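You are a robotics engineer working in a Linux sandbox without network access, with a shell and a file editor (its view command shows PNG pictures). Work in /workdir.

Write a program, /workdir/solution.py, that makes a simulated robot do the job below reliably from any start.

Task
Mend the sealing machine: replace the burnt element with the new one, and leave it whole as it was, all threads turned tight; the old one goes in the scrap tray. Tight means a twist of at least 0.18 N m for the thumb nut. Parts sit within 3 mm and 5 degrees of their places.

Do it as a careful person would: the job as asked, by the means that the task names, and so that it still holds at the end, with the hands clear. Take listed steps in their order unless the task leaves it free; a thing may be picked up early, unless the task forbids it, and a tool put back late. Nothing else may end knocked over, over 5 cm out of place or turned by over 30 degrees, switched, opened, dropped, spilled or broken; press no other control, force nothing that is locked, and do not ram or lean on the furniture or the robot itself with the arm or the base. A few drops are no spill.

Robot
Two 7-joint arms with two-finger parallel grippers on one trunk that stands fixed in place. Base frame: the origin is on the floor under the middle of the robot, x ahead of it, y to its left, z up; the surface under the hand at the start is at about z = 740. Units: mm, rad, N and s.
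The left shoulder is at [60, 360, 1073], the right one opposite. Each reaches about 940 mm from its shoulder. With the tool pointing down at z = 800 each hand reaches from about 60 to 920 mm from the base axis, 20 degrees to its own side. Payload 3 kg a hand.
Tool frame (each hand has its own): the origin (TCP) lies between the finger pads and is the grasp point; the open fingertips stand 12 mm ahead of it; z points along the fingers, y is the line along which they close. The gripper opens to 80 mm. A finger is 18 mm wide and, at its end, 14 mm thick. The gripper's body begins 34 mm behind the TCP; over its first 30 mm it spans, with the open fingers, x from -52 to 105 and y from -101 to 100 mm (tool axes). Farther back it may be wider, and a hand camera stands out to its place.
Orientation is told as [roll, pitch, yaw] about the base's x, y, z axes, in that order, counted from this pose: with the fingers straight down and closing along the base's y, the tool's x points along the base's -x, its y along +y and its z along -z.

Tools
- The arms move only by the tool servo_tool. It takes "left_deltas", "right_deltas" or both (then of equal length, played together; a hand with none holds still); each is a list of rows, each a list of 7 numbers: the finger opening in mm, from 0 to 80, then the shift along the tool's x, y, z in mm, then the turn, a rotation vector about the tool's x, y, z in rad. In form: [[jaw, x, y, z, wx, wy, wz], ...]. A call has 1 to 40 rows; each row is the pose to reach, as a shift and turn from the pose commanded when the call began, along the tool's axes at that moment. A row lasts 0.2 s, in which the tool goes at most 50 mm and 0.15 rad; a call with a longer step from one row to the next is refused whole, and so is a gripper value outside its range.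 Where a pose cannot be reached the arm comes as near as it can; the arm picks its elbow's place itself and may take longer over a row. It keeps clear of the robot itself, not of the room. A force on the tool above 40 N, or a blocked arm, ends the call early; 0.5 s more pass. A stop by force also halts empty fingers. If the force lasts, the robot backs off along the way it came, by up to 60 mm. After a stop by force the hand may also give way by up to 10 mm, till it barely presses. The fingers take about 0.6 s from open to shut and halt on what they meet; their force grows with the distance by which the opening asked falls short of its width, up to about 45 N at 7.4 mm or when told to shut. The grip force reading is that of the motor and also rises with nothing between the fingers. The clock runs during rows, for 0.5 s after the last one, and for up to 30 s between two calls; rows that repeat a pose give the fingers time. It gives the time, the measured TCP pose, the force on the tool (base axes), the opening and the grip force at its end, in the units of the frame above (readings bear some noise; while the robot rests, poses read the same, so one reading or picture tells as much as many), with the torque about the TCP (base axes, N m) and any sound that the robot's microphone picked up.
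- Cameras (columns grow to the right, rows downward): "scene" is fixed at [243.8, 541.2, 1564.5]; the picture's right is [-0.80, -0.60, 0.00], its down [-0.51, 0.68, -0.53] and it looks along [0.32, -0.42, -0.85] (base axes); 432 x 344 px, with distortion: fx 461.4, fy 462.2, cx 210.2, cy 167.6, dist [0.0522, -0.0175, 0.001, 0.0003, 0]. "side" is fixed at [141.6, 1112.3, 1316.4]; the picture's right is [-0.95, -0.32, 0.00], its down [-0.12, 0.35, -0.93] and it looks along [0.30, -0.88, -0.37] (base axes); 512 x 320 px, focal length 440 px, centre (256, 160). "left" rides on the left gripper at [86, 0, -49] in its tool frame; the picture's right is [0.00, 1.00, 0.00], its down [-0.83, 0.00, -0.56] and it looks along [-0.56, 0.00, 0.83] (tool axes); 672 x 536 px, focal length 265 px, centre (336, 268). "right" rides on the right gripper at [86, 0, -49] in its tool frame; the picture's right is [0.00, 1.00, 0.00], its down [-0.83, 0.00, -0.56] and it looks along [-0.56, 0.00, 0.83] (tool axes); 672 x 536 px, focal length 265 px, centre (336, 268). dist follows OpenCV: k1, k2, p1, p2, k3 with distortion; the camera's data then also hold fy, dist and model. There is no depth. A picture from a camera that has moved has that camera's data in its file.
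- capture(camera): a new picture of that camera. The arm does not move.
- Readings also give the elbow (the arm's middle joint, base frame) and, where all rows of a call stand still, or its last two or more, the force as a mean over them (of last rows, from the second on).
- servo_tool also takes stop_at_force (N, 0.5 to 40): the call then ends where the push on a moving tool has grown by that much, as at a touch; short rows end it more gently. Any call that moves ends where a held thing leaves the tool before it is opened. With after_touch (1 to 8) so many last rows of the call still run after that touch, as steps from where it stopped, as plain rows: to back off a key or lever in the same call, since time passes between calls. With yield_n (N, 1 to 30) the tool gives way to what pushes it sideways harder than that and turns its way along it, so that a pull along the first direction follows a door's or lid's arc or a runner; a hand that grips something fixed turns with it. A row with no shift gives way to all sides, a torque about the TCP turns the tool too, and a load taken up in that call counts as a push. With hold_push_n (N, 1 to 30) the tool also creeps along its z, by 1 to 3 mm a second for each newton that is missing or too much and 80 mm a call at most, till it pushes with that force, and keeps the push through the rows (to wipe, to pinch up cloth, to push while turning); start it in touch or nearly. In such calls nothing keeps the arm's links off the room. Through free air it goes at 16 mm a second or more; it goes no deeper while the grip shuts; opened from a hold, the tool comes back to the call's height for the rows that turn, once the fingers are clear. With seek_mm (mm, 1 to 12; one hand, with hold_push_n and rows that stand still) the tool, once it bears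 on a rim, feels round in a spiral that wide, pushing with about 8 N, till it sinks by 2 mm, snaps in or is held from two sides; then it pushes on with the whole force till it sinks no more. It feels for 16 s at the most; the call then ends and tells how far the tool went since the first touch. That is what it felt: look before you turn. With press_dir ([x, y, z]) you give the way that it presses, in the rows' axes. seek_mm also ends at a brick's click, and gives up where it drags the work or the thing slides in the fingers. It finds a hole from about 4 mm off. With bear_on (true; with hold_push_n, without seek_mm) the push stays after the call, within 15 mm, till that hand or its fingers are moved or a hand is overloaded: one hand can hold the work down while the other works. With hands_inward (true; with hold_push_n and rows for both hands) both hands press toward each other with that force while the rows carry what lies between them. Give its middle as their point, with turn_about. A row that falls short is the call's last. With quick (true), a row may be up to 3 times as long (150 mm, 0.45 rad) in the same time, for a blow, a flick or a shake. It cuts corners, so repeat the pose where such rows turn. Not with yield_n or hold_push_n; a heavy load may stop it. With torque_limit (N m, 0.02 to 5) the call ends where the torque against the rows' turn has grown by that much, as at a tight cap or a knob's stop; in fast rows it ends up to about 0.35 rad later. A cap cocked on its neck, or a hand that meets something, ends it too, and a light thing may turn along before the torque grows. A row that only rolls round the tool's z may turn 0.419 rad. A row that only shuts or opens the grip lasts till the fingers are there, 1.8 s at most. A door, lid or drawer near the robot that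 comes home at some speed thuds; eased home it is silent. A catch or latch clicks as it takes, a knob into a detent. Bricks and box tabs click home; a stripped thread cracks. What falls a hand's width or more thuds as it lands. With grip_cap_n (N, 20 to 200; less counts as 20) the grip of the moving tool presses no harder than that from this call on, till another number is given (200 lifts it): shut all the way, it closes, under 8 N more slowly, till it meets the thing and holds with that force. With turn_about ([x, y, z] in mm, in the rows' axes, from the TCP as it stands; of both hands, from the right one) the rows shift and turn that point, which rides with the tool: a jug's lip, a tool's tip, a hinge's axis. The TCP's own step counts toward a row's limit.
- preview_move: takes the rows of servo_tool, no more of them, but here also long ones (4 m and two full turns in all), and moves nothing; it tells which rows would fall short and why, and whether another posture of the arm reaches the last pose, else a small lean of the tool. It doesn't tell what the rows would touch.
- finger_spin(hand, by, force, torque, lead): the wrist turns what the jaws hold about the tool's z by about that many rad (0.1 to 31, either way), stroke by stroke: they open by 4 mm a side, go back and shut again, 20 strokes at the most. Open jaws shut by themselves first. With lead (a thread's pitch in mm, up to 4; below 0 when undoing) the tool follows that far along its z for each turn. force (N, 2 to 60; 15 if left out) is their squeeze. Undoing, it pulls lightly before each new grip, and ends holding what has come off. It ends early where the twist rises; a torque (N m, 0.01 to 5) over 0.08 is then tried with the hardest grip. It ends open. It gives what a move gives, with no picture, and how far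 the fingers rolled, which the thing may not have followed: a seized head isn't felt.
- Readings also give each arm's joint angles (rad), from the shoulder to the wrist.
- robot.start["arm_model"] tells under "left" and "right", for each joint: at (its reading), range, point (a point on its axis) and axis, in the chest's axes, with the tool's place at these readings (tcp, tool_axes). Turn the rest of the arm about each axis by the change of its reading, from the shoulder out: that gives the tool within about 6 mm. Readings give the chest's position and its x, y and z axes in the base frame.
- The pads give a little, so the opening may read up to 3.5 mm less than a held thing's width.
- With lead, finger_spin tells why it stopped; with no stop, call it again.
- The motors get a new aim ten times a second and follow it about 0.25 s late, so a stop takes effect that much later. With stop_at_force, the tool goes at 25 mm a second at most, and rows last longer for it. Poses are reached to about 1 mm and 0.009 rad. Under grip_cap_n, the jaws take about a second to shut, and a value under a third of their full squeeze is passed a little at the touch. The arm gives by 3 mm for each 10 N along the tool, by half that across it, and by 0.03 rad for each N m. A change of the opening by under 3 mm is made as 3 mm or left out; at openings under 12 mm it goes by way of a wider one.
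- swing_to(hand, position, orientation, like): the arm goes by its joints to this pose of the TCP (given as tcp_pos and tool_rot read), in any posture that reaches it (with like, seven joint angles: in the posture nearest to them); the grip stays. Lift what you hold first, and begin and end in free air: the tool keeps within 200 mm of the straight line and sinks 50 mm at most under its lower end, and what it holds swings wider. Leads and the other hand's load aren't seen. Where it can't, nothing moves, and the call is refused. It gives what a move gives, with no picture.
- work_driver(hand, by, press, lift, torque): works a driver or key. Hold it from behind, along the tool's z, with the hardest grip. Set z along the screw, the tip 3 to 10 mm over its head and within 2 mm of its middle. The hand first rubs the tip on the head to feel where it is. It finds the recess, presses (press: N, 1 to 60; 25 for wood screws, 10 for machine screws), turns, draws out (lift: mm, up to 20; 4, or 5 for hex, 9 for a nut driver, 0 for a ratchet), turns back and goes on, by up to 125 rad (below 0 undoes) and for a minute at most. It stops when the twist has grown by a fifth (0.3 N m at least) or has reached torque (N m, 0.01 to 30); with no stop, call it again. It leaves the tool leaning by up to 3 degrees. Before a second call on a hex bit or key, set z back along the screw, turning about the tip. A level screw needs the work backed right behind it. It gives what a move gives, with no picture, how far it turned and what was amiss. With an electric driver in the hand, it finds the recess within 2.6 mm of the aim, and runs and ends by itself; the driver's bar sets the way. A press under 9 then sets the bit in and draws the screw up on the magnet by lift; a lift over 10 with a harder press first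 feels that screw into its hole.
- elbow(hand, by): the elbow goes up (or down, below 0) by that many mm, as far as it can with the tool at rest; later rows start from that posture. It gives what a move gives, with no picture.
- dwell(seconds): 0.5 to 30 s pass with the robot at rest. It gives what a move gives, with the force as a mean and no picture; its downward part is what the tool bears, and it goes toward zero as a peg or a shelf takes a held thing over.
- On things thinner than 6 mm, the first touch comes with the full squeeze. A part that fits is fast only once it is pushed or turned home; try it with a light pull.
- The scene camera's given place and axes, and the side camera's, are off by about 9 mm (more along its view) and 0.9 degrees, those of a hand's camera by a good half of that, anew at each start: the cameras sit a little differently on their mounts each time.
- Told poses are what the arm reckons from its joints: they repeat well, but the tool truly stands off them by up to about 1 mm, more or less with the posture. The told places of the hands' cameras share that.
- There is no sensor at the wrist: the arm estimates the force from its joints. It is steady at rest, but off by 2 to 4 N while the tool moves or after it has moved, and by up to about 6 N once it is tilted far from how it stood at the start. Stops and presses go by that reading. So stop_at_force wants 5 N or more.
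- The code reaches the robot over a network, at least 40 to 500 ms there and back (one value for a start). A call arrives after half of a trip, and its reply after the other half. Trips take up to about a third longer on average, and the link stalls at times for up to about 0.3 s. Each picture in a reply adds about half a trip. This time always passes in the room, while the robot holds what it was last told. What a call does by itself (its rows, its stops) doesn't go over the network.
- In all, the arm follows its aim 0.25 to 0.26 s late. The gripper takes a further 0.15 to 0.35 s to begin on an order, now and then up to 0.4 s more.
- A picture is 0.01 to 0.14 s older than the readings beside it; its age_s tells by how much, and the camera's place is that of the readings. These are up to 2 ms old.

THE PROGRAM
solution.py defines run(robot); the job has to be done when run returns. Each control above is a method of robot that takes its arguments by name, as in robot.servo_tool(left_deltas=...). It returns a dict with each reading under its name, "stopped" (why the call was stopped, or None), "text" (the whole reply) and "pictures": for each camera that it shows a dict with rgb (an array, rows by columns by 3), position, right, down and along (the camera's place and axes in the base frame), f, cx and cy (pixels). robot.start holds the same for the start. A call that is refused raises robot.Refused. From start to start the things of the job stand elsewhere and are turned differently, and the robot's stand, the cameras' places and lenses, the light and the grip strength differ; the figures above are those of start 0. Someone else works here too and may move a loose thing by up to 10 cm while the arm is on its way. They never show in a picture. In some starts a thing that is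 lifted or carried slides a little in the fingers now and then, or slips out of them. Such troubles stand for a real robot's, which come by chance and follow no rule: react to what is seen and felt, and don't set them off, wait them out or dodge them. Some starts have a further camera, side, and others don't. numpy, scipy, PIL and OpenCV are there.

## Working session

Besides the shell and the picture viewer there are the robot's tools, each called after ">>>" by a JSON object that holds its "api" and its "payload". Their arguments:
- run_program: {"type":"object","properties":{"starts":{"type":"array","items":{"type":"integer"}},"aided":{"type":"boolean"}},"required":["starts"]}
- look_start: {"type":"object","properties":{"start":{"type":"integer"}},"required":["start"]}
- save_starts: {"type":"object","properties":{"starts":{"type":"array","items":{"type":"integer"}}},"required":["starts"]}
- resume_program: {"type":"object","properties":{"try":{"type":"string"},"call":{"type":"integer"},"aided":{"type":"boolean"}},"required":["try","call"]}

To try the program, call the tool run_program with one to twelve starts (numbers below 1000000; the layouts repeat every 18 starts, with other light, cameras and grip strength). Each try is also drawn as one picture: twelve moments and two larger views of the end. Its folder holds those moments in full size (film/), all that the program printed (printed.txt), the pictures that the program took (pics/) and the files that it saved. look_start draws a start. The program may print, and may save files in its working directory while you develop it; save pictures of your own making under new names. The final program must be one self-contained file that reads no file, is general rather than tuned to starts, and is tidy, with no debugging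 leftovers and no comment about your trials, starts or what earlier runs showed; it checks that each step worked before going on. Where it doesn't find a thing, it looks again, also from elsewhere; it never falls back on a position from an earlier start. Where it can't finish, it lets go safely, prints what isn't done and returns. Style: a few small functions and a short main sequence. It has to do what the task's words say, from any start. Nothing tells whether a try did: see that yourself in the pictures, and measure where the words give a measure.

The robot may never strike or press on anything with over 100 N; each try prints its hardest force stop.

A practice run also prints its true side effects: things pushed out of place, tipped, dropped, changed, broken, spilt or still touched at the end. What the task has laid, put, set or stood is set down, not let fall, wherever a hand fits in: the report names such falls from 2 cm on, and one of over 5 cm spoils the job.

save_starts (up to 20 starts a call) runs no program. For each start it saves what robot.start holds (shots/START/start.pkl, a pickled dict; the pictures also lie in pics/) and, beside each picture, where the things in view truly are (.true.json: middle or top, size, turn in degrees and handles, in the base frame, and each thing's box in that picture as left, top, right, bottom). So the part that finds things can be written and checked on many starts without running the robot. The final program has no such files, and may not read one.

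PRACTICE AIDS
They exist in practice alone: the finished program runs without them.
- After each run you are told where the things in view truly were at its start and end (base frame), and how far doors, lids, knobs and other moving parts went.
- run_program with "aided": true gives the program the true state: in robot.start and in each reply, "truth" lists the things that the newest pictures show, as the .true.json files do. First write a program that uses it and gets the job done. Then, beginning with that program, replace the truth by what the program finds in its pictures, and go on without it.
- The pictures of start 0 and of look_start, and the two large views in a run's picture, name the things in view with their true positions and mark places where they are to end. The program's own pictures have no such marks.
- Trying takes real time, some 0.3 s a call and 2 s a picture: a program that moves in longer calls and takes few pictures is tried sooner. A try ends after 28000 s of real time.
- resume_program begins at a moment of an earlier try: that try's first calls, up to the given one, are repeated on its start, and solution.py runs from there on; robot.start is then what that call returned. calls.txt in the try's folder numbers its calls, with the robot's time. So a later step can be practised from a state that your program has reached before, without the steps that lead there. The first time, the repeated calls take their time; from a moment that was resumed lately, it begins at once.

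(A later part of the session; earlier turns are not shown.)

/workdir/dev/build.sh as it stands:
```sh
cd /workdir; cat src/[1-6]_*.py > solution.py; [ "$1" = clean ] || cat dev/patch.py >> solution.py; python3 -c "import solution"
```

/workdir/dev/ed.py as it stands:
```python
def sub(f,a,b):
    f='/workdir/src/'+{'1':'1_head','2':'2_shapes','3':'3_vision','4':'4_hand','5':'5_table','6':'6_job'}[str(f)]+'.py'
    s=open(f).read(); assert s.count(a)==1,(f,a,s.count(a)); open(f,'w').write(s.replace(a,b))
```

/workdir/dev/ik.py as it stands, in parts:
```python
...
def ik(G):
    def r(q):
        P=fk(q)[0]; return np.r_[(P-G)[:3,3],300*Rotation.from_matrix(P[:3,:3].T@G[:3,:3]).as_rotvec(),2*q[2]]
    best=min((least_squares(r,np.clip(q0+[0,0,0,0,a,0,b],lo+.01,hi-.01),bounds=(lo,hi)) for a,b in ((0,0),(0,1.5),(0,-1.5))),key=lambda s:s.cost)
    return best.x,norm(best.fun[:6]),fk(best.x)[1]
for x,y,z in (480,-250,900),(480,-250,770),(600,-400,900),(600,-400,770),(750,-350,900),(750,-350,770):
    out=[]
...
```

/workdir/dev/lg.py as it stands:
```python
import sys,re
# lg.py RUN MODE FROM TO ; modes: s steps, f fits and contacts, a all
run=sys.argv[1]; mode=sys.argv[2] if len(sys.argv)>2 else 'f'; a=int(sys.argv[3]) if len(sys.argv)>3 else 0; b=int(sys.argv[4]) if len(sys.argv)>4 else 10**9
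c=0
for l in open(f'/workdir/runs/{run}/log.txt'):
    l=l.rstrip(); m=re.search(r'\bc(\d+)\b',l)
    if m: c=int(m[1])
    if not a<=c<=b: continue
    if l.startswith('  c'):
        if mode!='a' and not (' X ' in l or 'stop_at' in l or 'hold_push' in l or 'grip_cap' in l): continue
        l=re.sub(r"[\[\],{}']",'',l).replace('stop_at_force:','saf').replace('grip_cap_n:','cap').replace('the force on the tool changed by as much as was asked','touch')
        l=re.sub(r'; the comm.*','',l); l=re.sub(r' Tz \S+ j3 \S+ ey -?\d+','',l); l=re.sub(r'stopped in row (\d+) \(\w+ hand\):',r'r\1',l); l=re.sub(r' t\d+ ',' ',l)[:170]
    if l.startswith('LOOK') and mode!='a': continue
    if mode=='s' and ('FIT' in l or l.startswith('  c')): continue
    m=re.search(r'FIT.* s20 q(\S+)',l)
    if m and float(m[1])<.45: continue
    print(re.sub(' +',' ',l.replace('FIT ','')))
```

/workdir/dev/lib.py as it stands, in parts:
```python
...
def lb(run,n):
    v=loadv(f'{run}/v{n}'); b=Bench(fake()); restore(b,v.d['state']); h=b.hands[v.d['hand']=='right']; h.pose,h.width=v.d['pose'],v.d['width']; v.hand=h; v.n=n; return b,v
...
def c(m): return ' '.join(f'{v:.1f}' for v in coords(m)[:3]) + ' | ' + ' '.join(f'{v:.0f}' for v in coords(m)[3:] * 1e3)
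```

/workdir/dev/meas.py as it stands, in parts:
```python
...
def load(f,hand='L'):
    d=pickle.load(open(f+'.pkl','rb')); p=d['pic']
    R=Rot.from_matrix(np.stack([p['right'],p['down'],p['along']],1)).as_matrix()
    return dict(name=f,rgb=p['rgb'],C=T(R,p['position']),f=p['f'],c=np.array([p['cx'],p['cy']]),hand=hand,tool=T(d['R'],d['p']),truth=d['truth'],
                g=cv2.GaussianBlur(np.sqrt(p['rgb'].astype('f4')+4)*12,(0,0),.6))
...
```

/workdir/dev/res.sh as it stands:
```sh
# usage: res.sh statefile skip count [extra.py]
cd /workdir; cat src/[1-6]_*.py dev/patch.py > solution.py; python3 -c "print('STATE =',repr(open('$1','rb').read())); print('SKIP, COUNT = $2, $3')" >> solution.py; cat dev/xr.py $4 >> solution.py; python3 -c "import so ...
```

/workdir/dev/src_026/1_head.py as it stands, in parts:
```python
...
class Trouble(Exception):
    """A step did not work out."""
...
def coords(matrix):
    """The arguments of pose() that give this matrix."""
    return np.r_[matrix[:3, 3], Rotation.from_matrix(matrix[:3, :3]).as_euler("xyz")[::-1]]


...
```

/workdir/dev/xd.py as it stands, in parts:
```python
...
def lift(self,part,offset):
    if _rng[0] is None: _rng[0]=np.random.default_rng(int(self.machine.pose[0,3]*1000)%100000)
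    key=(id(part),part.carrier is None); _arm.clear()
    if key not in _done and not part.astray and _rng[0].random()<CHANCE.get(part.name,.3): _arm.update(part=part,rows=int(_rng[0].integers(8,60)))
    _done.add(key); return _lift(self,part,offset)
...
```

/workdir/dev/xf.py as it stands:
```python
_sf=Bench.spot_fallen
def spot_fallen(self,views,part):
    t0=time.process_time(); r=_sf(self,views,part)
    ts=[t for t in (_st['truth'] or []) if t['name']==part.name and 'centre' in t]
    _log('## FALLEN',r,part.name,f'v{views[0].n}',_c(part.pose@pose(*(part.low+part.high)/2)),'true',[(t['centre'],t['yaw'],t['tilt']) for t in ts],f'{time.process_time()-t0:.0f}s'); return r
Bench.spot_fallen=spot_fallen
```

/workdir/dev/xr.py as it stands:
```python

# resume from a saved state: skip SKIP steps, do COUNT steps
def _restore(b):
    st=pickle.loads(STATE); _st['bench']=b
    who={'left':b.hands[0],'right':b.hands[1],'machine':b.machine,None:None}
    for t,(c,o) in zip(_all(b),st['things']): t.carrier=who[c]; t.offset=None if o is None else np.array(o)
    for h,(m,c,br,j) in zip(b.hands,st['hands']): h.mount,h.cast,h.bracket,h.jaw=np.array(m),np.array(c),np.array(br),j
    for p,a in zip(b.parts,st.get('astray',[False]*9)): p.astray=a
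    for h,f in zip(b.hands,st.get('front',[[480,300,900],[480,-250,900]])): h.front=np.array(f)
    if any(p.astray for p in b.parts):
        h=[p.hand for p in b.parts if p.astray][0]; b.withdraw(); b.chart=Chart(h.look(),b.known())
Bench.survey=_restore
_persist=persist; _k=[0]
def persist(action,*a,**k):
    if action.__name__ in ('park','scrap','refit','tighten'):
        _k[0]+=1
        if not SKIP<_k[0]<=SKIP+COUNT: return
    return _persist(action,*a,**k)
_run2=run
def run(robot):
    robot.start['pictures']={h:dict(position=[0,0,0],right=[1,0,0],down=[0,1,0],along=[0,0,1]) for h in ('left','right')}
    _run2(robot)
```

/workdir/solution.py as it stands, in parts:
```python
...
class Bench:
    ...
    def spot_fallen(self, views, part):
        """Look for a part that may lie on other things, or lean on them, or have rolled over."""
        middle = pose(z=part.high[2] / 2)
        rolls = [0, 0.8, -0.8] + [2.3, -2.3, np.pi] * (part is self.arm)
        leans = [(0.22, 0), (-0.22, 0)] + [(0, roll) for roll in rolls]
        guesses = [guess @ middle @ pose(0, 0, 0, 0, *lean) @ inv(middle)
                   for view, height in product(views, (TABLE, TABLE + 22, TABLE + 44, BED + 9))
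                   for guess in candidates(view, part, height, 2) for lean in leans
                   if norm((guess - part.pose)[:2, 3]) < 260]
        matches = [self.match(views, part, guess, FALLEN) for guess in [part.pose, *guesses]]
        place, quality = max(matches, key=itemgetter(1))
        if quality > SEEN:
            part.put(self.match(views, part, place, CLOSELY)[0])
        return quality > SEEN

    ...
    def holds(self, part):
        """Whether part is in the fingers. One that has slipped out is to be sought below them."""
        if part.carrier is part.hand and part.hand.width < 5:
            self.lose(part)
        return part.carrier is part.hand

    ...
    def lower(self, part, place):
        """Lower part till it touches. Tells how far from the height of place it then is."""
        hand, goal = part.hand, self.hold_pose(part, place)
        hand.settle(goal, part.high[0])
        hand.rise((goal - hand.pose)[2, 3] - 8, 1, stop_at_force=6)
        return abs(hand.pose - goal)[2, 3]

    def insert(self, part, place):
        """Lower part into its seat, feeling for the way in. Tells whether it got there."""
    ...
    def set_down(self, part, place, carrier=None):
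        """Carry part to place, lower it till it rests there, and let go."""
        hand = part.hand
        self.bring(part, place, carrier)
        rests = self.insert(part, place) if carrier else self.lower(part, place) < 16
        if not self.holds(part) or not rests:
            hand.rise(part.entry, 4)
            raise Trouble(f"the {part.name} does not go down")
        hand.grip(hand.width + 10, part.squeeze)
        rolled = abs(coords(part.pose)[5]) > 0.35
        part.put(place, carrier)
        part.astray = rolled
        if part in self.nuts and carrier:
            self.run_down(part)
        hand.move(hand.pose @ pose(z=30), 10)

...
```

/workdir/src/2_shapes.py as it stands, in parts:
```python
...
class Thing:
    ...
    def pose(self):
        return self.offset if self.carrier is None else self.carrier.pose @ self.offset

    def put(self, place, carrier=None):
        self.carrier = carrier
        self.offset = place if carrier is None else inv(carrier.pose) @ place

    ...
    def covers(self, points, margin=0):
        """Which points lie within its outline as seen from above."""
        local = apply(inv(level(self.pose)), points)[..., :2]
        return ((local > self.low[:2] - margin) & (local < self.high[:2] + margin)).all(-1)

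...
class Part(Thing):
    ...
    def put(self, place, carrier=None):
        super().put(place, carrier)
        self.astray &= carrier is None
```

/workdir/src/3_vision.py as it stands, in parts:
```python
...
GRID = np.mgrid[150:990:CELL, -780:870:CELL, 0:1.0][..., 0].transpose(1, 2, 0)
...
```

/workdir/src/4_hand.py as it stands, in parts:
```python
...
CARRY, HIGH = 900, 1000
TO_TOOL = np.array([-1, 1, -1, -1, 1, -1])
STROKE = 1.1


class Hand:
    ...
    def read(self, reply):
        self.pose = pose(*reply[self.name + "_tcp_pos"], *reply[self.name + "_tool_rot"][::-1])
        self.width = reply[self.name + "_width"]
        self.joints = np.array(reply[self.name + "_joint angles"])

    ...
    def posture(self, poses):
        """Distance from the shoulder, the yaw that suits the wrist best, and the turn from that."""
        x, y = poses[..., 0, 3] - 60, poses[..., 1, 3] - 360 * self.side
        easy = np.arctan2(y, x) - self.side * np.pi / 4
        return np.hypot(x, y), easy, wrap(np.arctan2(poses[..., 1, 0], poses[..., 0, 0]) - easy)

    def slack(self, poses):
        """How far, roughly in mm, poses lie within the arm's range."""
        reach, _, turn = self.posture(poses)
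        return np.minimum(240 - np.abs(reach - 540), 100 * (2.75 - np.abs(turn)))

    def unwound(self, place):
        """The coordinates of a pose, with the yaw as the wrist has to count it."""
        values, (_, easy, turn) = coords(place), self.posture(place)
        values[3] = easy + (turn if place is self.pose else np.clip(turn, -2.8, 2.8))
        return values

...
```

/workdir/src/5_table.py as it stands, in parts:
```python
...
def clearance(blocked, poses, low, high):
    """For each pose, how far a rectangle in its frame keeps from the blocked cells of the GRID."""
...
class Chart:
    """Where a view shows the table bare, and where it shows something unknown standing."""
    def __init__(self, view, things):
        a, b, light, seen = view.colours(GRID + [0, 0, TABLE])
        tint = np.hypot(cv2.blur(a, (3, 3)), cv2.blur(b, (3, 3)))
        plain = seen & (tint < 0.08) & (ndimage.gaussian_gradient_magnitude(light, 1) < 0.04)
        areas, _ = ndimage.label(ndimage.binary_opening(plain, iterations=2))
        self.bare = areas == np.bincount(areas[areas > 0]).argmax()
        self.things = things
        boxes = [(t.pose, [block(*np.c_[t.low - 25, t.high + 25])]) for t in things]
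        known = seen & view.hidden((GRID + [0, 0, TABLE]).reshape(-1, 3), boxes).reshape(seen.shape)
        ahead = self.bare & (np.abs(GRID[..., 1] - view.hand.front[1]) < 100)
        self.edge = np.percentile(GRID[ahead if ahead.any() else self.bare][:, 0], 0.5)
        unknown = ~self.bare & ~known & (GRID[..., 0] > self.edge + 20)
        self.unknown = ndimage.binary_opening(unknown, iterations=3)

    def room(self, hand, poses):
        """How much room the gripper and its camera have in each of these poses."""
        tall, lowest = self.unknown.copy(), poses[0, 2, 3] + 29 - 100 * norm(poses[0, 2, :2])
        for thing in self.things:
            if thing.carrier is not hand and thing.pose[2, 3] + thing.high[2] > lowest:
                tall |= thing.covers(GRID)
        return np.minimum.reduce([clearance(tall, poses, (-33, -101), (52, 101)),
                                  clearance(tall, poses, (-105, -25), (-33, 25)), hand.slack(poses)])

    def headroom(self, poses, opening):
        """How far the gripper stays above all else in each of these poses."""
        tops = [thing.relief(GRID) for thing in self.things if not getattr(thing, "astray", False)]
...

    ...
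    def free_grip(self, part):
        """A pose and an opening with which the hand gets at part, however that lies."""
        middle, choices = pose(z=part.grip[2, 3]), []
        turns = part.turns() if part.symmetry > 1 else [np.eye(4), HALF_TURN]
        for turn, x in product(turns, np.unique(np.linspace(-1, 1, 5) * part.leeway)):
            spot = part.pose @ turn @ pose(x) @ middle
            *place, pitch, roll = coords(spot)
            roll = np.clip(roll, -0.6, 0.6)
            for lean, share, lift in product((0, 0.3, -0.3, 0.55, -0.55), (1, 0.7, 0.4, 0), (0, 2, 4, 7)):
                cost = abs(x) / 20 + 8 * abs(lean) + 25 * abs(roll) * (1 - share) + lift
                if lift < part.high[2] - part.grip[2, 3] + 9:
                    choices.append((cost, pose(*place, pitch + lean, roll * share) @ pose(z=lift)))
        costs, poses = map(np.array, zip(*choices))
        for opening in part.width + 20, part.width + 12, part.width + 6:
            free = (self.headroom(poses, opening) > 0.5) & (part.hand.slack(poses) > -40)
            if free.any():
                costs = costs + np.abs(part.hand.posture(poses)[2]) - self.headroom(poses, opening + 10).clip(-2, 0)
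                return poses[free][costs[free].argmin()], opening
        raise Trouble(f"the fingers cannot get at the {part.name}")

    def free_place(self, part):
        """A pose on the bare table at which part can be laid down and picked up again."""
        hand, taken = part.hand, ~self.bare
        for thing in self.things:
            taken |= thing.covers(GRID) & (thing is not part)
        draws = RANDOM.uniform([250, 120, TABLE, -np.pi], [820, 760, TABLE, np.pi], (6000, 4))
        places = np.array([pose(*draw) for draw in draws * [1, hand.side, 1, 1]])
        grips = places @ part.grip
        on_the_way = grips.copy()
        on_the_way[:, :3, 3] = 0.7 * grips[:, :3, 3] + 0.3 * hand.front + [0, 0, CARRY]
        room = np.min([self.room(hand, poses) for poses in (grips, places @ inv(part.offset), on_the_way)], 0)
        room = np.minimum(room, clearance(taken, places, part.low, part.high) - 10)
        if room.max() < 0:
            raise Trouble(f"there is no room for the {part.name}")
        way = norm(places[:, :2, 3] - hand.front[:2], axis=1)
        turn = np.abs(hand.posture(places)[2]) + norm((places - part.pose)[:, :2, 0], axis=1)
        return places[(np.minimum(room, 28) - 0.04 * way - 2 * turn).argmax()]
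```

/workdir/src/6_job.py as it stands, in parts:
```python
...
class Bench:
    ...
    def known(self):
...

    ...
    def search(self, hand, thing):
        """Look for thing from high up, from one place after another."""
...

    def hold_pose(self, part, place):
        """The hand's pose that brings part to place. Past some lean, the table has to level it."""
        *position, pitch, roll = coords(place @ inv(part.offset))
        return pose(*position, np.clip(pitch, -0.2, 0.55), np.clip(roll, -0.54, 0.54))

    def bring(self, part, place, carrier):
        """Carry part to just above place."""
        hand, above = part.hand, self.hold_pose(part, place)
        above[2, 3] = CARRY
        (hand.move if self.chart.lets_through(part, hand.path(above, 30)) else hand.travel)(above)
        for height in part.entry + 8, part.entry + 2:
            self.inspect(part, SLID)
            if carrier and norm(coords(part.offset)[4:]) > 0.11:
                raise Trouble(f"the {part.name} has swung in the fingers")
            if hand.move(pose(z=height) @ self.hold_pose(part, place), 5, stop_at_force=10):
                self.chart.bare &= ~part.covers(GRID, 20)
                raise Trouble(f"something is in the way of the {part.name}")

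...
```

```bash
cd /workdir; cat > /tmp/e.py <<'E'
exec(open('/workdir/dev/ed.py').read())
sub(4,'''    def unwound(self, place):
''','''    def strain(self, poses):
        """How much too far poses lean toward the shoulder, which stretches the wrist out straight."""
        _, easy, _ = self.posture(poses)
        outward = easy + self.side * np.pi / 4
        return np.maximum(-0.15 - poses[..., 0, 2] * np.cos(outward) - poses[..., 1, 2] * np.sin(outward), 0)

    def unwound(self, place):
''')
sub(5,'''        return np.minimum.reduce([clearance(tall, poses, (-33, -101), (52, 101)),
                                  clearance(tall, poses, (-105, -25), (-33, 25)), hand.slack(poses)])
''','''        return np.min([clearance(tall, poses @ pose(z=50), (-33, -101), (52, 101)),
                       clearance(tall, poses @ pose(z=50), (-105, -25), (-33, 25)),
                       clearance(self.unknown, poses @ pose(z=230), (-33, -55), (52, 55)),
                       hand.slack(poses)], 0)
''')
sub(5,'"""How much room the gripper and its camera have in each of these poses."""','"""How much room the gripper, its camera and the wrist have in each of these poses."""')
sub(5,"        self.things = things\n","        self.things, self.tried = things, []\n")
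sub(5,'''        costs, poses = map(np.array, zip(*choices))
''','''        costs, poses = map(np.array, zip(*choices))
        costs += np.abs(part.hand.posture(poses)[2]) + 20 * part.hand.strain(poses)
''')
sub(5,'''                costs = costs + np.abs(part.hand.posture(poses)[2]) - self.headroom(poses, opening + 10).clip(-2, 0)
''','''                costs -= self.headroom(poses, opening + 10).clip(-2, 0)
''')
s=open('/workdir/src/5_table.py').read(); a=s.index('        grips = places @ part.grip')
s=s[:a]+'''        grips, holds = places @ part.grip, places @ part.hold()
        on_the_way = grips.copy()
        on_the_way[:, :3, 3] = 0.7 * grips[:, :3, 3] + 0.3 * hand.front + [0, 0, CARRY]
        room = np.min([self.room(hand, grips), self.room(hand, holds), self.room(hand, on_the_way),
                       clearance(taken, places, part.low, part.high) - 10], 0)
        way = norm(places[:, :2, 3] - hand.front[:2], axis=1)
        turn = np.abs(hand.posture(places)[2]) + norm((places - part.pose)[:, :2, 0], axis=1)
        again = sum(norm((places - place)[:, :2, 3], axis=1) < 50 for place in self.tried)
        merit = np.minimum(room, 28) - 0.04 * way - 2 * turn - 200 * hand.strain(holds) - 10 * again
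        if room.max() < -8:
            raise Trouble(f"there is no room for the {part.name}")
        self.tried.append(places[np.argmax(merit + 3 * np.minimum(room, 0))])
        return self.tried[-1]
'''
open('/workdir/src/5_table.py','w').write(s)
sub(2,'''        self.astray &= carrier is None
''','''        self.astray &= carrier is None

    def hold(self):
        """The pose of the hand that bears it, in its frame, but leaning no more than a hand can."""
        *position, pitch, roll = coords(inv(self.offset))
        return pose(*position, np.clip(pitch, -0.2, 0.55), np.clip(roll, -0.54, 0.54))
''')
sub(6,'''    def hold_pose(self, part, place):
        """The hand's pose that brings part to place. Past some lean, the table has to level it."""
        *position, pitch, roll = coords(place @ inv(part.offset))
        return pose(*position, np.clip(pitch, -0.2, 0.55), np.clip(roll, -0.54, 0.54))

''','')
s=open('/workdir/src/6_job.py').read().replace('self.hold_pose(part, place)','place @ part.hold()'); open('/workdir/src/6_job.py','w').write(s)
sub(6,"                self.chart.bare &= ~part.covers(GRID, 20)\n","")
E
python3 /tmp/e.py; grep -n "hold()" src/*.py | cut -c1-150;  sh dev/res.sh runs/023_start10/s525.pkl 13 1 dev/xf.py && echo ok
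```

```text
src/5_table.py:89:        grips, holds = places @ part.grip, places @ part.hold()
src/6_job.py:323:        hand, above = part.hand, place @ part.hold()
src/6_job.py:330:            if hand.move(pose(z=height) @ place @ part.hold(), 5, stop_at_force=10):
src/6_job.py:335:        hand, goal = part.hand, place @ part.hold()
src/6_job.py:342:        hand, goal = part.hand, place @ part.hold()
ok
```

>>> {"api": "resume_program", "payload": {"try": "023_start10", "call": 525, "aided": true}}

```text
start 10: the program ran to its end; ended at 1623 s after 75 calls; force stops 0; side effects: mend arm is still touched; picture: runs/030_start10/film.png
truly, at the start (base frame, mm): sealing machine middle [664.0, 33.0, 795.0], turned -102.0 degrees; new element middle [522.0, 291.0, 760.0], turned -25.0 degrees; tape cover middle [674.0, 51.0, 804.0], turned -102.0 degrees; clamp frame middle [674.0, 51.0, 805.0], turned -102.0 degrees; press arm middle [672.0, 38.0, 834.0], turned -102.0 degrees; thumb nut middle [698.0, 166.0, 809.0], turned -102.0 degrees; thumb nut middle [651.0, -64.0, 809.0], turned -102.0 degrees; burnt element middle [674.0, 51.0, 802.0], turned -102.0 degrees; scrap tray top [583.0, -291.0, 744.0], turned 107.0 degrees; scrap tray middle [583.0, -291.0, 752.0], turned -73.0 degrees; spares rest middle [522.0, 291.0, 748.0], turned -115.0 degrees; leaflet middle [874.0, 84.0, 873.0], turned -88.0 degrees
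truly, at the end (base frame, mm): sealing machine middle [664.0, 33.0, 795.0], turned -102.0 degrees; new element middle [675.0, 52.0, 802.0], turned 78.0 degrees; tape cover middle [675.0, 52.0, 804.0], turned -102.0 degrees; clamp frame middle [675.0, 52.0, 805.0], turned -102.0 degrees; press arm middle [747.0, -328.0, 901.0], turned 108.0 degrees; thumb nut middle [698.0, 166.0, 809.0], turned 31.0 degrees; thumb nut middle [650.0, -63.0, 808.0], turned -107.0 degrees; burnt element middle [576.0, -294.0, 748.0], turned -163.0 degrees; scrap tray top [583.0, -291.0, 744.0], turned 107.0 degrees; scrap tray middle [583.0, -291.0, 752.0], turned -73.0 degrees; spares rest middle [522.0, 291.0, 748.0], turned -115.0 degrees; leaflet middle [874.0, 84.0, 873.0], turned -88.0 degrees
Trying again: the press arm is not to be seen.
Trying again: the right hand did not get through.
Trying again: the right hand did not get through.
Trying again: the right hand did not get through.
Trying again: the right hand did not get through.
Trying again: the right hand did not get through.
Trying again: the right hand did not get through.
Trying again: the right hand did not get through.
Trying again: the right hand did not get through.
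Stopped: the right hand did not get through. Not done: refit the press arm
```

```bash
cd /workdir; python3 dev/lg.py 030_start10 a 50 70 | grep -v "s20\|^ *->\|^== \|TROUBLE [rp]" | tail -16| cut -c1-260
```

```text
 c62 r n18 479.9 -250.4 900.1 -1.292 0.014 -0.541 w 32.0 F 1.3 1.2 -3.8
 c63 r swing 480.3 -250.3 900.3 j3 -0.106 ey -314
 c64 r n10 746.6 -311.6 898.9 -1.298 0.007 -0.543 w 32.0 F 1.3 0.3 -2.3
!! TROUBLE set_down the right hand did not get through
 c65 r n9 479.7 -250.5 900.6 -1.298 0.008 -0.543 w 32.0 F 2.9 0.2 -3.3
 c66 r n37 479.3 -249.1 899.1 2.997 0.017 -0.544 w 32.0 F 1.7 -0.9 -2.4
!! REFUSED swing {'hand': 'right', 'position': [479.3, -249.1, 899.1], 'orientation': [-0.544, 0.016999999999999904, 2.997], 'like': [0.2585676705797386, 0.546, 0.0, 2.135, -0.0, -0.567, -2.7384323294202613]} it found no way there; nothing moved
 c67 r n9 481.5 -250.6 898.1 3.004 0.018 -0.545 w 32.0 F 0.5 -0.5 -2.5
!! TROUBLE set_down the right hand did not get through
 c68 r n3 480.4 -249.9 899.4 3.004 0.019 -0.545 w 32.0 F 1.3 -2.6 -3.1
!! REFUSED swing {'hand': 'right', 'position': [480.4, -249.9, 899.4], 'orientation': [-0.5449999999999999, 0.019000000000000128, 3.004], 'like': [0.2561407825518238, 0.546, 0.0, 2.128, -0.0, -0.574, -2.747859217448176]} it found no way there; nothing moved
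 c69 r n34 480.1 -250.5 900.6 -1.246 0.005 -0.538 w 32.0 F 1.3 1.3 -3.0
!! REFUSED swing {'hand': 'right', 'position': [480.1, -250.5, 900.6], 'orientation': [-0.538, 0.0050000000000001155, -1.246], 'like': [0.25497888844809236, -0.504, 0.0, 2.19, 0.0, 1.314, 1.5009788884480924]} it found no way there; nothing moved
 c70 r n10 750.6 -340.4 899.2 -1.25 0.012 -0.538 w 32.0 F 1.6 1.2 -2.1
!! TROUBLE set_down the right hand did not get through
END 1622.7 70 101.957991583
```

```bash
cd /workdir; cat > /tmp/e.py <<'E'
exec(open('/workdir/dev/ed.py').read())
sub(4,'''        reach, _, turn = self.posture(poses)
        return np.minimum(240 - np.abs(reach - 540), 100 * (2.75 - np.abs(turn)))
''','''        (reach, _, turn), lean = self.posture(poses @ WRIST), norm(poses[..., 2, :2], axis=-1)
        return np.minimum(240 - np.abs(reach - 540), 100 * (2.75 - np.abs(turn) - 2 * lean))
''')
sub(4,"STROKE = 1.1\n","WRIST = pose(z=230)\nSTROKE = 1.1\n")
sub(5,"poses @ pose(z=230)","poses @ WRIST")
sub(5,'''        merit = np.minimum(room, 28) - 0.04 * way - 2 * turn - 200 * hand.strain(holds) - 10 * again
        if room.max() < -8:
            raise Trouble(f"there is no room for the {part.name}")
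        self.tried.append(places[np.argmax(merit + 3 * np.minimum(room, 0))])
''','''        cost = 0.04 * way + 2 * turn + 200 * hand.strain(holds) + 10 * again
        if room.max() < -8:
            raise Trouble(f"there is no room for the {part.name}")
        self.tried.append(places[np.argmax(np.clip(room, None, 28) + 4 * np.clip(room, None, 0) - cost)])
''')
E
python3 /tmp/e.py; grep LOOK runs/030_start10/log.txt | tail -6 | cut -c1-40; cat > /tmp/t.py <<'E'
src=open('/workdir/dev/ik.py').read(); exec(src[:src.index('for x,y,z in')])
import re
ns=[int(re.search(r'v(\d+)',l)[1]) for l in open('/workdir/runs/030_start10/log.txt') if l.startswith('LOOK')]
b0,v0=lb('030_start10',ns[-5]); b,v=lb('030_start10',ns[-1])
for h,f in zip(b.hands,v.d['state']['front']): h.front=np.array(f)
b.arm.put(b.hands[1].pose@pose(0,0,25,0,0,np.pi),b.hands[1])
b1,_=lb('030_start10',ns[-2]); b1.arm.put(pose(610.6,-479.4,783.7,.338,-.04,np.pi))
for sg in 1,-1:
    b.arm.offset=pose(0,0,25,0,0,sg*3.1)
    ch_=Chart(v0,b1.known()); ch_.things=b.known(); ch_.bare|=b1.arm.covers(GRID,30)&~ch_.unknown
    for k in range(3):
        p=ch_.free_place(b.arm); G=p@b.arm.hold(); q,e,el=ik(G); print(c(G),'room',ch_.room(b.hands[1],G[None]).round(),'strain',b.hands[1].strain(G).round(2),'err',round(e),q,el.round())
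E
python3 /tmp/t.py | tail -6
```

```text
LOOK v7 c21 right 520.3 -119.4 1079.5 | 
LOOK v8 c23 right 386.1 -340.1 1109.9 | 
LOOK v9 c26 right 623.8 -424.5 948.9 | -
LOOK v10 c30 right 612.8 -440.7 950.2 | 
LOOK v11 c34 right 620.2 -458.5 950.4 | 
LOOK v12 c43 right 611.6 -479.3 899.1 | 
593.9 -461.1 765.0 | 114 0 -540 room [-3.] strain 0.0 err 0 [-0.12  0.57 -0.    2.16 -1.13  0.59  0.79] [ 299. -389. 1294.]
596.6 -480.0 765.0 | -339 0 -540 room [25.] strain 0.0 err 0 [-0.11  0.63 -0.    2.03 -0.79  0.79  0.88] [ 311. -388. 1280.]
718.8 -475.4 765.0 | -144 0 -540 room [39.] strain 0.0 err 0 [-0.07  0.86 -0.    1.6  -0.74  0.87  0.61] [ 352. -381. 1216.]
742.0 -381.6 765.0 | 510 0 540 room [23.] strain 0.0 err 0 [-0.14  1.05  0.    1.22  0.45  1.26 -0.87] [ 372. -404. 1159.]
709.0 -404.0 765.0 | 626 0 540 room [21.] strain 0.0 err 0 [-0.17  0.97  0.    1.35  0.39  1.25 -1.  ] [ 363. -411. 1182.]
677.3 -406.0 765.0 | 470 -0 540 room [18.] strain 0.0 err 0 [-0.18  0.85  0.    1.59  0.48  1.1  -0.96] [ 347. -413. 1220.]
```

```bash
cd /workdir; sed -i 's/(6000, 4)/(15000, 4)/' src/5_table.py; sh dev/res.sh runs/023_start10/s525.pkl 13 1 dev/xf.py && echo ok
```

```text
ok
```

>>> {"api": "resume_program", "payload": {"try": "023_start10", "call": 525, "aided": true}}

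```text
start 10: the program ran to its end; ended at 1872 s after 191 calls; force stops 0; side effects: mend arm is still touched; picture: runs/031_start10/film.png
truly, at the start (base frame, mm): sealing machine middle [664.0, 33.0, 795.0], turned -102.0 degrees; new element middle [522.0, 291.0, 760.0], turned -25.0 degrees; tape cover middle [674.0, 51.0, 804.0], turned -102.0 degrees; clamp frame middle [674.0, 51.0, 805.0], turned -102.0 degrees; press arm middle [672.0, 38.0, 834.0], turned -102.0 degrees; thumb nut middle [698.0, 166.0, 809.0], turned -102.0 degrees; thumb nut middle [651.0, -64.0, 809.0], turned -102.0 degrees; burnt element middle [674.0, 51.0, 802.0], turned -102.0 degrees; scrap tray top [583.0, -291.0, 744.0], turned 107.0 degrees; scrap tray middle [583.0, -291.0, 752.0], turned -73.0 degrees; spares rest middle [522.0, 291.0, 748.0], turned -115.0 degrees; leaflet middle [874.0, 84.0, 873.0], turned -88.0 degrees
truly, at the end (base frame, mm): sealing machine middle [664.0, 33.0, 795.0], turned -102.0 degrees; new element middle [675.0, 52.0, 802.0], turned 78.0 degrees; tape cover middle [675.0, 52.0, 804.0], turned -102.0 degrees; clamp frame middle [675.0, 52.0, 805.0], turned -102.0 degrees; press arm middle [579.0, -469.0, 797.0], turned 177.0 degrees; thumb nut middle [698.0, 166.0, 809.0], turned 31.0 degrees; thumb nut middle [650.0, -63.0, 808.0], turned -107.0 degrees; burnt element middle [576.0, -294.0, 748.0], turned -163.0 degrees; scrap tray top [583.0, -291.0, 744.0], turned 107.0 degrees; scrap tray middle [583.0, -291.0, 752.0], turned -73.0 degrees; spares rest middle [522.0, 291.0, 748.0], turned -115.0 degrees
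Trying again: the press arm is not to be seen.
Trying again: the press arm may not be upright yet.
Trying again: the press arm does not go down.
Trying again: the press arm does not go down.
Trying again: the press arm does not go down.
Trying again: the press arm does not go down.
Trying again: the press arm does not go down.
Trying again: the press arm does not go down.
Trying again: the press arm does not go down.
Stopped: the press arm does not go down. Not done: refit the press arm
```

```bash
cd /workdir; python3 dev/lg.py 031_start10 f 40 125 | grep -v "s20\|^ *->\|^== \|TROUBLE [rp]\|saf 18" | cut -c1-200 | head -30; cat > /tmp/t.py <<'E'
import pickle,glob,re
for n in range(12,26):
    d=pickle.load(open(f'/workdir/runs/031_start10/v{n}.pkl','rb'))
    print(n,d['pose'][2,3].round(),[(t['centre'],t['yaw'],t['tilt']) for t in d['truth'] if t['name']=='press arm' and 'centre' in t],end='; ')
E
python3 /tmp/t.py
```

```text
 v12 press arm s2 q0.50 at 610.4 -478.6 923.6 | 342 -35 3139 d -0.1 -0.6 0.5 | 1 -3 11
 v13 press arm s2 q0.49 at 795.4 -319.4 921.7 | 407 2 2598 d 0.1 0.0 -0.2 | -2 1 5
 c48 r n22 saf 10 800.2 -330.4 802.3 0.414 0.002 0.54 w 32.0 F 2.3 -2.6 -2.8
 v14 press arm s2 q0.47 at 804.8 -340.5 823.5 | 418 9 -2604 d 0.0 0.0 0.3 | 1 -5 -2
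 c50 r n4 saf 10 800.9 -331.4 796.9 0.416 0.004 0.537 w 32.0 F 2.9 -0.8 -0.8
 c57 r n40 saf 6 801.7 -330.9 769.3 0.41 0.002 0.544 w 32.0 F 1.7 0.3 -2.0 X r29 touch
 c58 r n2 cap 200 801.0 -330.8 769.3 0.41 0.004 0.544 w 42.0 F 2.7 0.0 0.0
 c65 r n2 cap 200 386.1 -339.5 1109.8 0.002 -0.003 -0.003 w 80.1 F 1.2 0.4 -0.5
 v16 press arm s3 q0.55 at 795.7 -325.4 783.7 | 415 -39 3131 d 0.0 -0.0 0.0 | -0 0 0
## FALLEN True press arm v16 784.4 -330.7 760.5 | 415 -39 3131 true [([784.0, -331.0, 760.0], -156.0, 178)] 75s
 c81 r n22 saf 8 796.2 -326.1 762.5 0.415 -0.038 0.239 w 52.0 F 1.0 -0.5 1.4
 c82 r n2 cap 200 798.2 -328.3 769.1 0.41 -0.045 0.227 w 32.0 F 1.7 -4.3 7.6
 v19 press arm s2 q0.21 at 795.3 -324.8 919.8 | 413 -50 3129 d 0.0 -0.3 0.7 | -1 7 1
 v20 press arm s2 q0.56 at 595.1 -461.6 915.4 | -161 4 2589 d 0.0 0.0 0.1 | -1 -0 1
 c90 r n24 saf 10 594.5 -470.8 795.2 -0.16 0.001 -0.539 w 32.0 F 2.3 2.4 -2.2
 v21 press arm s2 q0.55 at 594.2 -460.7 809.5 | -161 4 2588 d 0.0 -0.0 0.1 | -0 1 0
 c92 r n4 saf 10 594.6 -471.1 789.8 -0.169 0.003 -0.539 w 32.0 F 0.7 1.4 -1.2
 c101 r n40 saf 6 594.7 -470.7 775.0 -0.169 -0.004 -0.537 w 32.0 F -0.7 1.2 0.2 X r17 touch
!! TROUBLE set_down the press arm does not go down
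 v22 press arm s2 q0.56 at 722.6 -462.9 914.2 | 45 2 2590 d -0.0 0.1 -0.1 | 1 3 2
 v22 press arm s8 q0.60 at 725.0 -462.8 914.2 | 45 2 2590 d 2.4 0.1 -0.1 | 1 4 3
 c106 r n23 saf 10 723.8 -472.2 795.6 0.044 -0.005 -0.538 w 31.8 F 0.7 0.4 -2.7
 v23 press arm s2 q0.53 at 721.7 -462.8 810.0 | 46 -14 2592 d 0.1 0.1 -0.2 | 3 7 -1
 c108 r n4 saf 10 723.8 -472.7 789.9 0.035 -0.004 -0.537 w 31.8 F 1.4 0.9 -1.1
 c111 r n40 saf 6 724.4 -472.4 774.3 0.04 -0.016 -0.541 w 31.8 F 1.8 0.9 -2.7 X r19 touch
!! TROUBLE set_down the press arm does not go down
 v24 press arm s2 q0.57 at 784.1 -456.0 914.4 | 174 -18 2592 d -0.1 -0.1 0.1 | -2 -4 2
 c116 r n23 saf 10 788.2 -465.2 795.6 0.171 -0.003 -0.543 w 31.8 F 0.4 0.8 -2.1
 v25 press arm s2 q0.54 at 784.9 -455.9 809.8 | 174 -6 2585 d 0.0 -0.1 0.2 | -2 -2 -4
 c118 r n4 saf 10 787.8 -465.5 789.6 0.171 -0.003 -0.543 w 31.8 F 0.3 1.7 -1.4
12 899.0 [([599.0, -484.0, 901.0], -160.0, 178)]; 13 901.0 [([788.0, -336.0, 902.0], -157.0, 149)]; 14 802.0 [([788.0, -336.0, 804.0], -156.0, 149)]; 15 1110.0 [([784.0, -331.0, 760.0], -156.0, 178)]; 16 951.0 [([784.0, -331.0, 760.0], -156.0, 178)]; 17 948.0 [([784.0, -331.0, 760.0], -156.0, 178)]; 18 949.0 [([784.0, -331.0, 760.0], -156.0, 178)]; 19 899.0 [([785.0, -330.0, 894.0], -156.0, 167)]; 20 901.0 [([582.0, -472.0, 897.0], 171.0, 148)]; 21 795.0 [([581.0, -471.0, 791.0], 171.0, 148)]; 22 900.0 [([712.0, -476.0, 895.0], -177.0, 148)]; 23 796.0 [([711.0, -475.0, 791.0], -178.0, 148)]; 24 900.0 [([775.0, -470.0, 895.0], -170.0, 148)]; 25 796.0 [([776.0, -470.0, 791.0], -170.0, 148)]; 
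```

```bash
cd /workdir; cat > /tmp/e.py <<'E'
exec(open('/workdir/dev/ed.py').read())
sub(6,'''        rolls = [0, 0.8, -0.8] + [2.3, -2.3, np.pi] * (part is self.arm)
        leans = [(0.22, 0), (-0.22, 0)] + [(0, roll) for roll in rolls]
''','''        leans = (0, 0), (0.22, 0), (-0.22, 0), (0, 0.4), (0, -0.4), (0, 0.8), (0, -0.8)
''')
sub(6,'''        rests = self.insert(part, place) if carrier else self.lower(part, place) < 16
        if not self.holds(part) or not rests:
''','''        if carrier is None:
            self.lower(part, place)
        if carrier and not self.insert(part, place) or not self.holds(part):
''')
E
python3 /tmp/e.py; sh dev/build.sh; echo "CHANCE={'press arm':.2,'thumb nut':.15,'clamp frame':.2,'tape cover':.2,'new element':.4,'burnt element':.4}" >> solution.py; sed -i 's/integers(8,60)/integers(6,32)/' dev/xd.py; cat dev/xd.py >> solution.py; python3 -c "import solution" && echo ok
```

```text
ok
```

>>> {"api": "run_program", "payload": {"starts": [22,23,25,28,29,30], "aided": true}}

```text
start 22: the program ran to its end; ended at 1141 s after 432 calls; force stops 0; side effects: mend burnt was dropped, not set down; picture: runs/032_start22/film.png
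truly, at the start (base frame, mm): sealing machine middle [648.0, 54.0, 795.0], turned -133.0 degrees; new element middle [671.0, 373.0, 760.0], turned -21.0 degrees; tape cover middle [666.0, 65.0, 804.0], turned -133.0 degrees; clamp frame middle [666.0, 65.0, 805.0], turned -133.0 degrees; press arm middle [657.0, 55.0, 834.0], turned -133.0 degrees; thumb nut middle [746.0, 150.0, 809.0], turned -133.0 degrees; thumb nut middle [587.0, -21.0, 809.0], turned -133.0 degrees; burnt element middle [666.0, 65.0, 802.0], turned -133.0 degrees; scrap tray top [650.0, -236.0, 744.0], turned 78.0 degrees; scrap tray middle [650.0, -236.0, 752.0], turned -102.0 degrees; spares rest middle [671.0, 373.0, 748.0], turned -111.0 degrees
truly, at the end (base frame, mm): sealing machine middle [648.0, 54.0, 795.0], turned -133.0 degrees; new element middle [671.0, 373.0, 760.0], turned -21.0 degrees; tape cover middle [569.0, 209.0, 746.0], turned -161.0 degrees; clamp frame middle [514.0, 604.0, 745.0], turned -92.0 degrees; press arm middle [667.0, -351.0, 761.0], turned -173.0 degrees; thumb nut middle [554.0, 298.0, 746.0], turned 84.0 degrees; thumb nut middle [724.0, -133.0, 746.0], turned 25.0 degrees; burnt element middle [562.0, -244.0, 769.0], turned -100.0 degrees; scrap tray top [649.0, -233.0, 744.0], turned 79.0 degrees
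Trying again: dropped burnt element.
Trying again: the burnt element does not come up.
Trying again: the burnt element is not to be seen.
Trying again: the burnt element is not to be seen.
Trying again: the burnt element is not to be seen.
Trying again: the burnt element is not to be seen.
Trying again: the burnt element is not to be seen.
Trying again: the burnt element is not to be seen.
Trying again: the burnt element was not near by.
Stopped: the burnt element was not near by. Not done: scrap the burnt element, refit the new element, refit the tape cover, refit the clamp frame, refit the thumb nut, refit the thumb nut, tighten the thumb nut, tighten the thumb nut, refit the press arm

start 23: the program ran to its end; ended at 2469 s after 1013 calls; force stops 0; side effects: none; picture: runs/032_start23/film.png
truly, at the start (base frame, mm): sealing machine middle [416.0, 94.0, 795.0], turned -98.0 degrees; new element middle [379.0, 352.0, 760.0], turned -20.0 degrees; tape cover middle [424.0, 113.0, 804.0], turned -98.0 degrees; clamp frame middle [424.0, 113.0, 805.0], turned -98.0 degrees; press arm middle [423.0, 101.0, 834.0], turned -98.0 degrees; thumb nut middle [440.0, 229.0, 809.0], turned -98.0 degrees; thumb nut middle [408.0, -2.0, 809.0], turned -98.0 degrees; burnt element middle [424.0, 113.0, 802.0], turned -98.0 degrees; scrap tray top [450.0, -226.0, 744.0], turned 67.0 degrees; scrap tray middle [450.0, -226.0, 752.0], turned -113.0 degrees; spares rest middle [379.0, 352.0, 748.0], turned -110.0 degrees; leaflet middle [723.0, 24.0, 873.0], turned -85.0 degrees
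truly, at the end (base frame, mm): sealing machine middle [415.0, 96.0, 795.0], turned -97.0 degrees; new element middle [424.0, 115.0, 802.0], turned -97.0 degrees; tape cover middle [424.0, 115.0, 804.0], turned -97.0 degrees; clamp frame middle [425.0, 116.0, 805.0], turned -97.0 degrees; press arm middle [423.0, 100.0, 838.0], turned -97.0 degrees; thumb nut middle [437.0, 232.0, 809.0], turned -73.0 degrees; thumb nut middle [410.0, -1.0, 808.0], turned -64.0 degrees; burnt element middle [457.0, -229.0, 748.0], turned -23.0 degrees; scrap tray top [450.0, -226.0, 744.0], turned 67.0 degrees; spares rest middle [374.0, 354.0, 748.0], turned -110.0 degrees; scrap tray middle [450.0, -226.0, 752.0], turned -113.0 degrees
Trying again: a part slipped out of the left hand.
Trying again: a part slipped out of the left hand.
Trying again: dropped clamp frame.
Trying again: the clamp frame is not to be seen.
Trying again: a part slipped out of the left hand.
Trying again: the thumb nut does not sit right.
Trying again: the thumb nut does not sit right.

start 25: the program ran to its end; ended at 3278 s after 1313 calls; force stops 0; side effects: none; picture: runs/032_start25/film.png
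truly, at the start (base frame, mm): sealing machine middle [548.0, 14.0, 795.0], turned -115.0 degrees; new element middle [541.0, 326.0, 760.0], turned -4.0 degrees; tape cover middle [562.0, 30.0, 804.0], turned -115.0 degrees; clamp frame middle [562.0, 30.0, 805.0], turned -115.0 degrees; press arm middle [557.0, 18.0, 834.0], turned -115.0 degrees; thumb nut middle [612.0, 136.0, 809.0], turned -115.0 degrees; thumb nut middle [513.0, -77.0, 809.0], turned -115.0 degrees; burnt element middle [562.0, 30.0, 802.0], turned -115.0 degrees; scrap tray top [512.0, -224.0, 744.0], turned 88.0 degrees; spares rest middle [541.0, 326.0, 748.0], turned -94.0 degrees; scrap tray middle [512.0, -224.0, 752.0], turned -92.0 degrees; leaflet middle [806.0, 79.0, 873.0], turned -88.0 degrees
truly, at the end (base frame, mm): sealing machine middle [546.0, 15.0, 795.0], turned -115.0 degrees; new element middle [561.0, 30.0, 802.0], turned -115.0 degrees; tape cover middle [561.0, 30.0, 804.0], turned -114.0 degrees; clamp frame middle [561.0, 30.0, 805.0], turned -115.0 degrees; press arm middle [660.0, -361.0, 761.0], turned -139.0 degrees; thumb nut middle [609.0, 137.0, 809.0], turned -8.0 degrees; thumb nut middle [511.0, -76.0, 808.0], turned 26.0 degrees; burnt element middle [526.0, -224.0, 748.0], turned 180.0 degrees; scrap tray top [512.0, -222.0, 744.0], turned 89.0 degrees; spares rest middle [541.0, 326.0, 748.0], turned -94.0 degrees; scrap tray middle [512.0, -222.0, 752.0], turned -91.0 degrees
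Trying again: dropped thumb nut.
Trying again: dropped burnt element.
Trying again: the burnt element is not in the tray.
Trying again: dropped new element.
Trying again: the right hand did not get through.
Trying again: the right hand did not get through.
Trying again: dropped press arm.
Trying again: the fingers did not get round the press arm.
Trying again: the fingers did not get round the press arm.
Trying again: the fingers did not get round the press arm.
Trying again: the fingers did not get round the press arm.
Trying again: the fingers did not get round the press arm.
Trying again: the fingers did not get round the press arm.
Trying again: the fingers did not get round the press arm.
Trying again: the fingers did not get round the press arm.
Stopped: the fingers did not get round the press arm. Not done: refit the press arm

start 28: the program ran to its end; ended at 1643 s after 664 calls; force stops 0; side effects: none; picture: runs/032_start28/film.png
truly, at the start (base frame, mm): sealing machine middle [664.0, 33.0, 795.0], turned -102.0 degrees; new element middle [522.0, 291.0, 760.0], turned -25.0 degrees; tape cover middle [674.0, 51.0, 804.0], turned -102.0 degrees; clamp frame middle [674.0, 51.0, 805.0], turned -102.0 degrees; press arm middle [672.0, 38.0, 834.0], turned -102.0 degrees; thumb nut middle [698.0, 166.0, 809.0], turned -102.0 degrees; thumb nut middle [651.0, -64.0, 809.0], turned -102.0 degrees; burnt element middle [674.0, 51.0, 802.0], turned -102.0 degrees; scrap tray top [583.0, -291.0, 744.0], turned 107.0 degrees; spares rest middle [522.0, 291.0, 748.0], turned -115.0 degrees; scrap tray middle [583.0, -291.0, 752.0], turned -73.0 degrees; leaflet middle [874.0, 84.0, 873.0], turned -88.0 degrees
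truly, at the end (base frame, mm): sealing machine middle [662.0, 33.0, 795.0], turned -102.0 degrees; new element middle [673.0, 51.0, 802.0], turned 78.0 degrees; tape cover middle [673.0, 52.0, 804.0], turned -102.0 degrees; clamp frame middle [673.0, 52.0, 805.0], turned -102.0 degrees; press arm middle [668.0, 38.0, 834.0], turned -102.0 degrees; thumb nut middle [697.0, 165.0, 809.0], turned -23.0 degrees; thumb nut middle [647.0, -63.0, 808.0], turned -41.0 degrees; burnt element middle [583.0, -292.0, 748.0], turned -162.0 degrees; scrap tray top [583.0, -291.0, 744.0], turned 107.0 degrees; spares rest middle [522.0, 291.0, 748.0], turned -115.0 degrees; scrap tray middle [583.0, -291.0, 752.0], turned -73.0 degrees
Trying again: dropped thumb nut.
Trying again: dropped new element.

start 29: the program ran to its end; ended at 779 s after 331 calls; force stops 1, the hardest at 40 N; side effects: mend nut1 on the floor; mend scrap was pushed out of place; picture: runs/032_start29/film.png
truly, at the start (base frame, mm): sealing machine middle [478.0, 46.0, 795.0], turned -101.0 degrees; new element middle [500.0, 321.0, 760.0], turned 10.0 degrees; tape cover middle [488.0, 65.0, 804.0], turned -101.0 degrees; clamp frame middle [488.0, 65.0, 805.0], turned -101.0 degrees; press arm middle [485.0, 52.0, 834.0], turned -101.0 degrees; thumb nut middle [509.0, 180.0, 809.0], turned -101.0 degrees; thumb nut middle [466.0, -50.0, 809.0], turned -101.0 degrees; burnt element middle [488.0, 65.0, 802.0], turned -101.0 degrees; scrap tray top [515.0, -300.0, 744.0], turned 72.0 degrees; scrap tray middle [515.0, -300.0, 752.0], turned -108.0 degrees; spares rest middle [500.0, 321.0, 748.0], turned -80.0 degrees; leaflet middle [834.0, -22.0, 873.0], turned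 -90.0 degrees
truly, at the end (base frame, mm): sealing machine middle [444.0, -229.0, 795.0], turned -117.0 degrees; new element middle [500.0, 321.0, 760.0], turned 10.0 degrees; tape cover middle [458.0, -216.0, 804.0], turned -117.0 degrees; clamp frame middle [459.0, -213.0, 805.0], turned -117.0 degrees; press arm middle [751.0, -404.0, 763.0], turned -147.0 degrees; thumb nut middle [511.0, -109.0, 809.0], turned -41.0 degrees; thumb nut middle [1068.0, -178.0, 13.0], turned 30.0 degrees; burnt element middle [458.0, -214.0, 802.0], turned -117.0 degrees; scrap tray top [534.0, -471.0, 744.0], turned 141.0 degrees; spares rest middle [500.0, 321.0, 748.0], turned -80.0 degrees; scrap tray middle [534.0, -471.0, 752.0], turned -39.0 degrees
Trying again: dropped thumb nut.
Trying again: a part slipped out of the right hand.
Trying again: a part slipped out of the right hand.
Trying again: a part slipped out of the right hand.
Trying again: the right hand did not get through.
Trying again: a part slipped out of the right hand.
Trying again: a part slipped out of the right hand.
Trying again: a part slipped out of the right hand.
Trying again: a part slipped out of the right hand.
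Stopped: a part slipped out of the right hand. Not done: park the thumb nut, park the thumb nut, park the clamp frame, park the tape cover, scrap the burnt element, refit the new element, refit the tape cover, refit the clamp frame, refit the thumb nut, refit the thumb nut, tighten the thumb nut, tighten the thumb nut, refit the press arm

start 30: the program ran to its end; ended at 1667 s after 690 calls; force stops 0; side effects: none; picture: runs/032_start30/film.png
truly, at the start (base frame, mm): sealing machine middle [574.0, 4.0, 795.0], turned -113.0 degrees; new element middle [599.0, 348.0, 760.0], turned 14.0 degrees; tape cover middle [588.0, 20.0, 804.0], turned -113.0 degrees; clamp frame middle [588.0, 20.0, 805.0], turned -113.0 degrees; press arm middle [583.0, 8.0, 834.0], turned -113.0 degrees; thumb nut middle [633.0, 128.0, 809.0], turned -113.0 degrees; thumb nut middle [543.0, -88.0, 809.0], turned -113.0 degrees; burnt element middle [588.0, 20.0, 802.0], turned -113.0 degrees; scrap tray top [595.0, -250.0, 744.0], turned 89.0 degrees; scrap tray middle [595.0, -250.0, 752.0], turned -91.0 degrees; spares rest middle [599.0, 348.0, 748.0], turned -76.0 degrees
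truly, at the end (base frame, mm): sealing machine middle [575.0, 3.0, 795.0], turned -112.0 degrees; new element middle [589.0, 19.0, 802.0], turned -112.0 degrees; tape cover middle [589.0, 19.0, 804.0], turned -112.0 degrees; clamp frame middle [589.0, 18.0, 805.0], turned -112.0 degrees; press arm middle [584.0, 6.0, 834.0], turned -112.0 degrees; thumb nut middle [633.0, 127.0, 809.0], turned 30.0 degrees; thumb nut middle [544.0, -89.0, 808.0], turned -120.0 degrees; burnt element middle [607.0, -250.0, 748.0], turned 179.0 degrees; scrap tray top [595.0, -250.0, 744.0], turned 89.0 degrees; spares rest middle [599.0, 348.0, 748.0], turned -76.0 degrees; scrap tray middle [595.0, -250.0, 752.0], turned -91.0 degrees
Trying again: dropped clamp frame.
Trying again: dropped burnt element.
Trying again: dropped new element.
```

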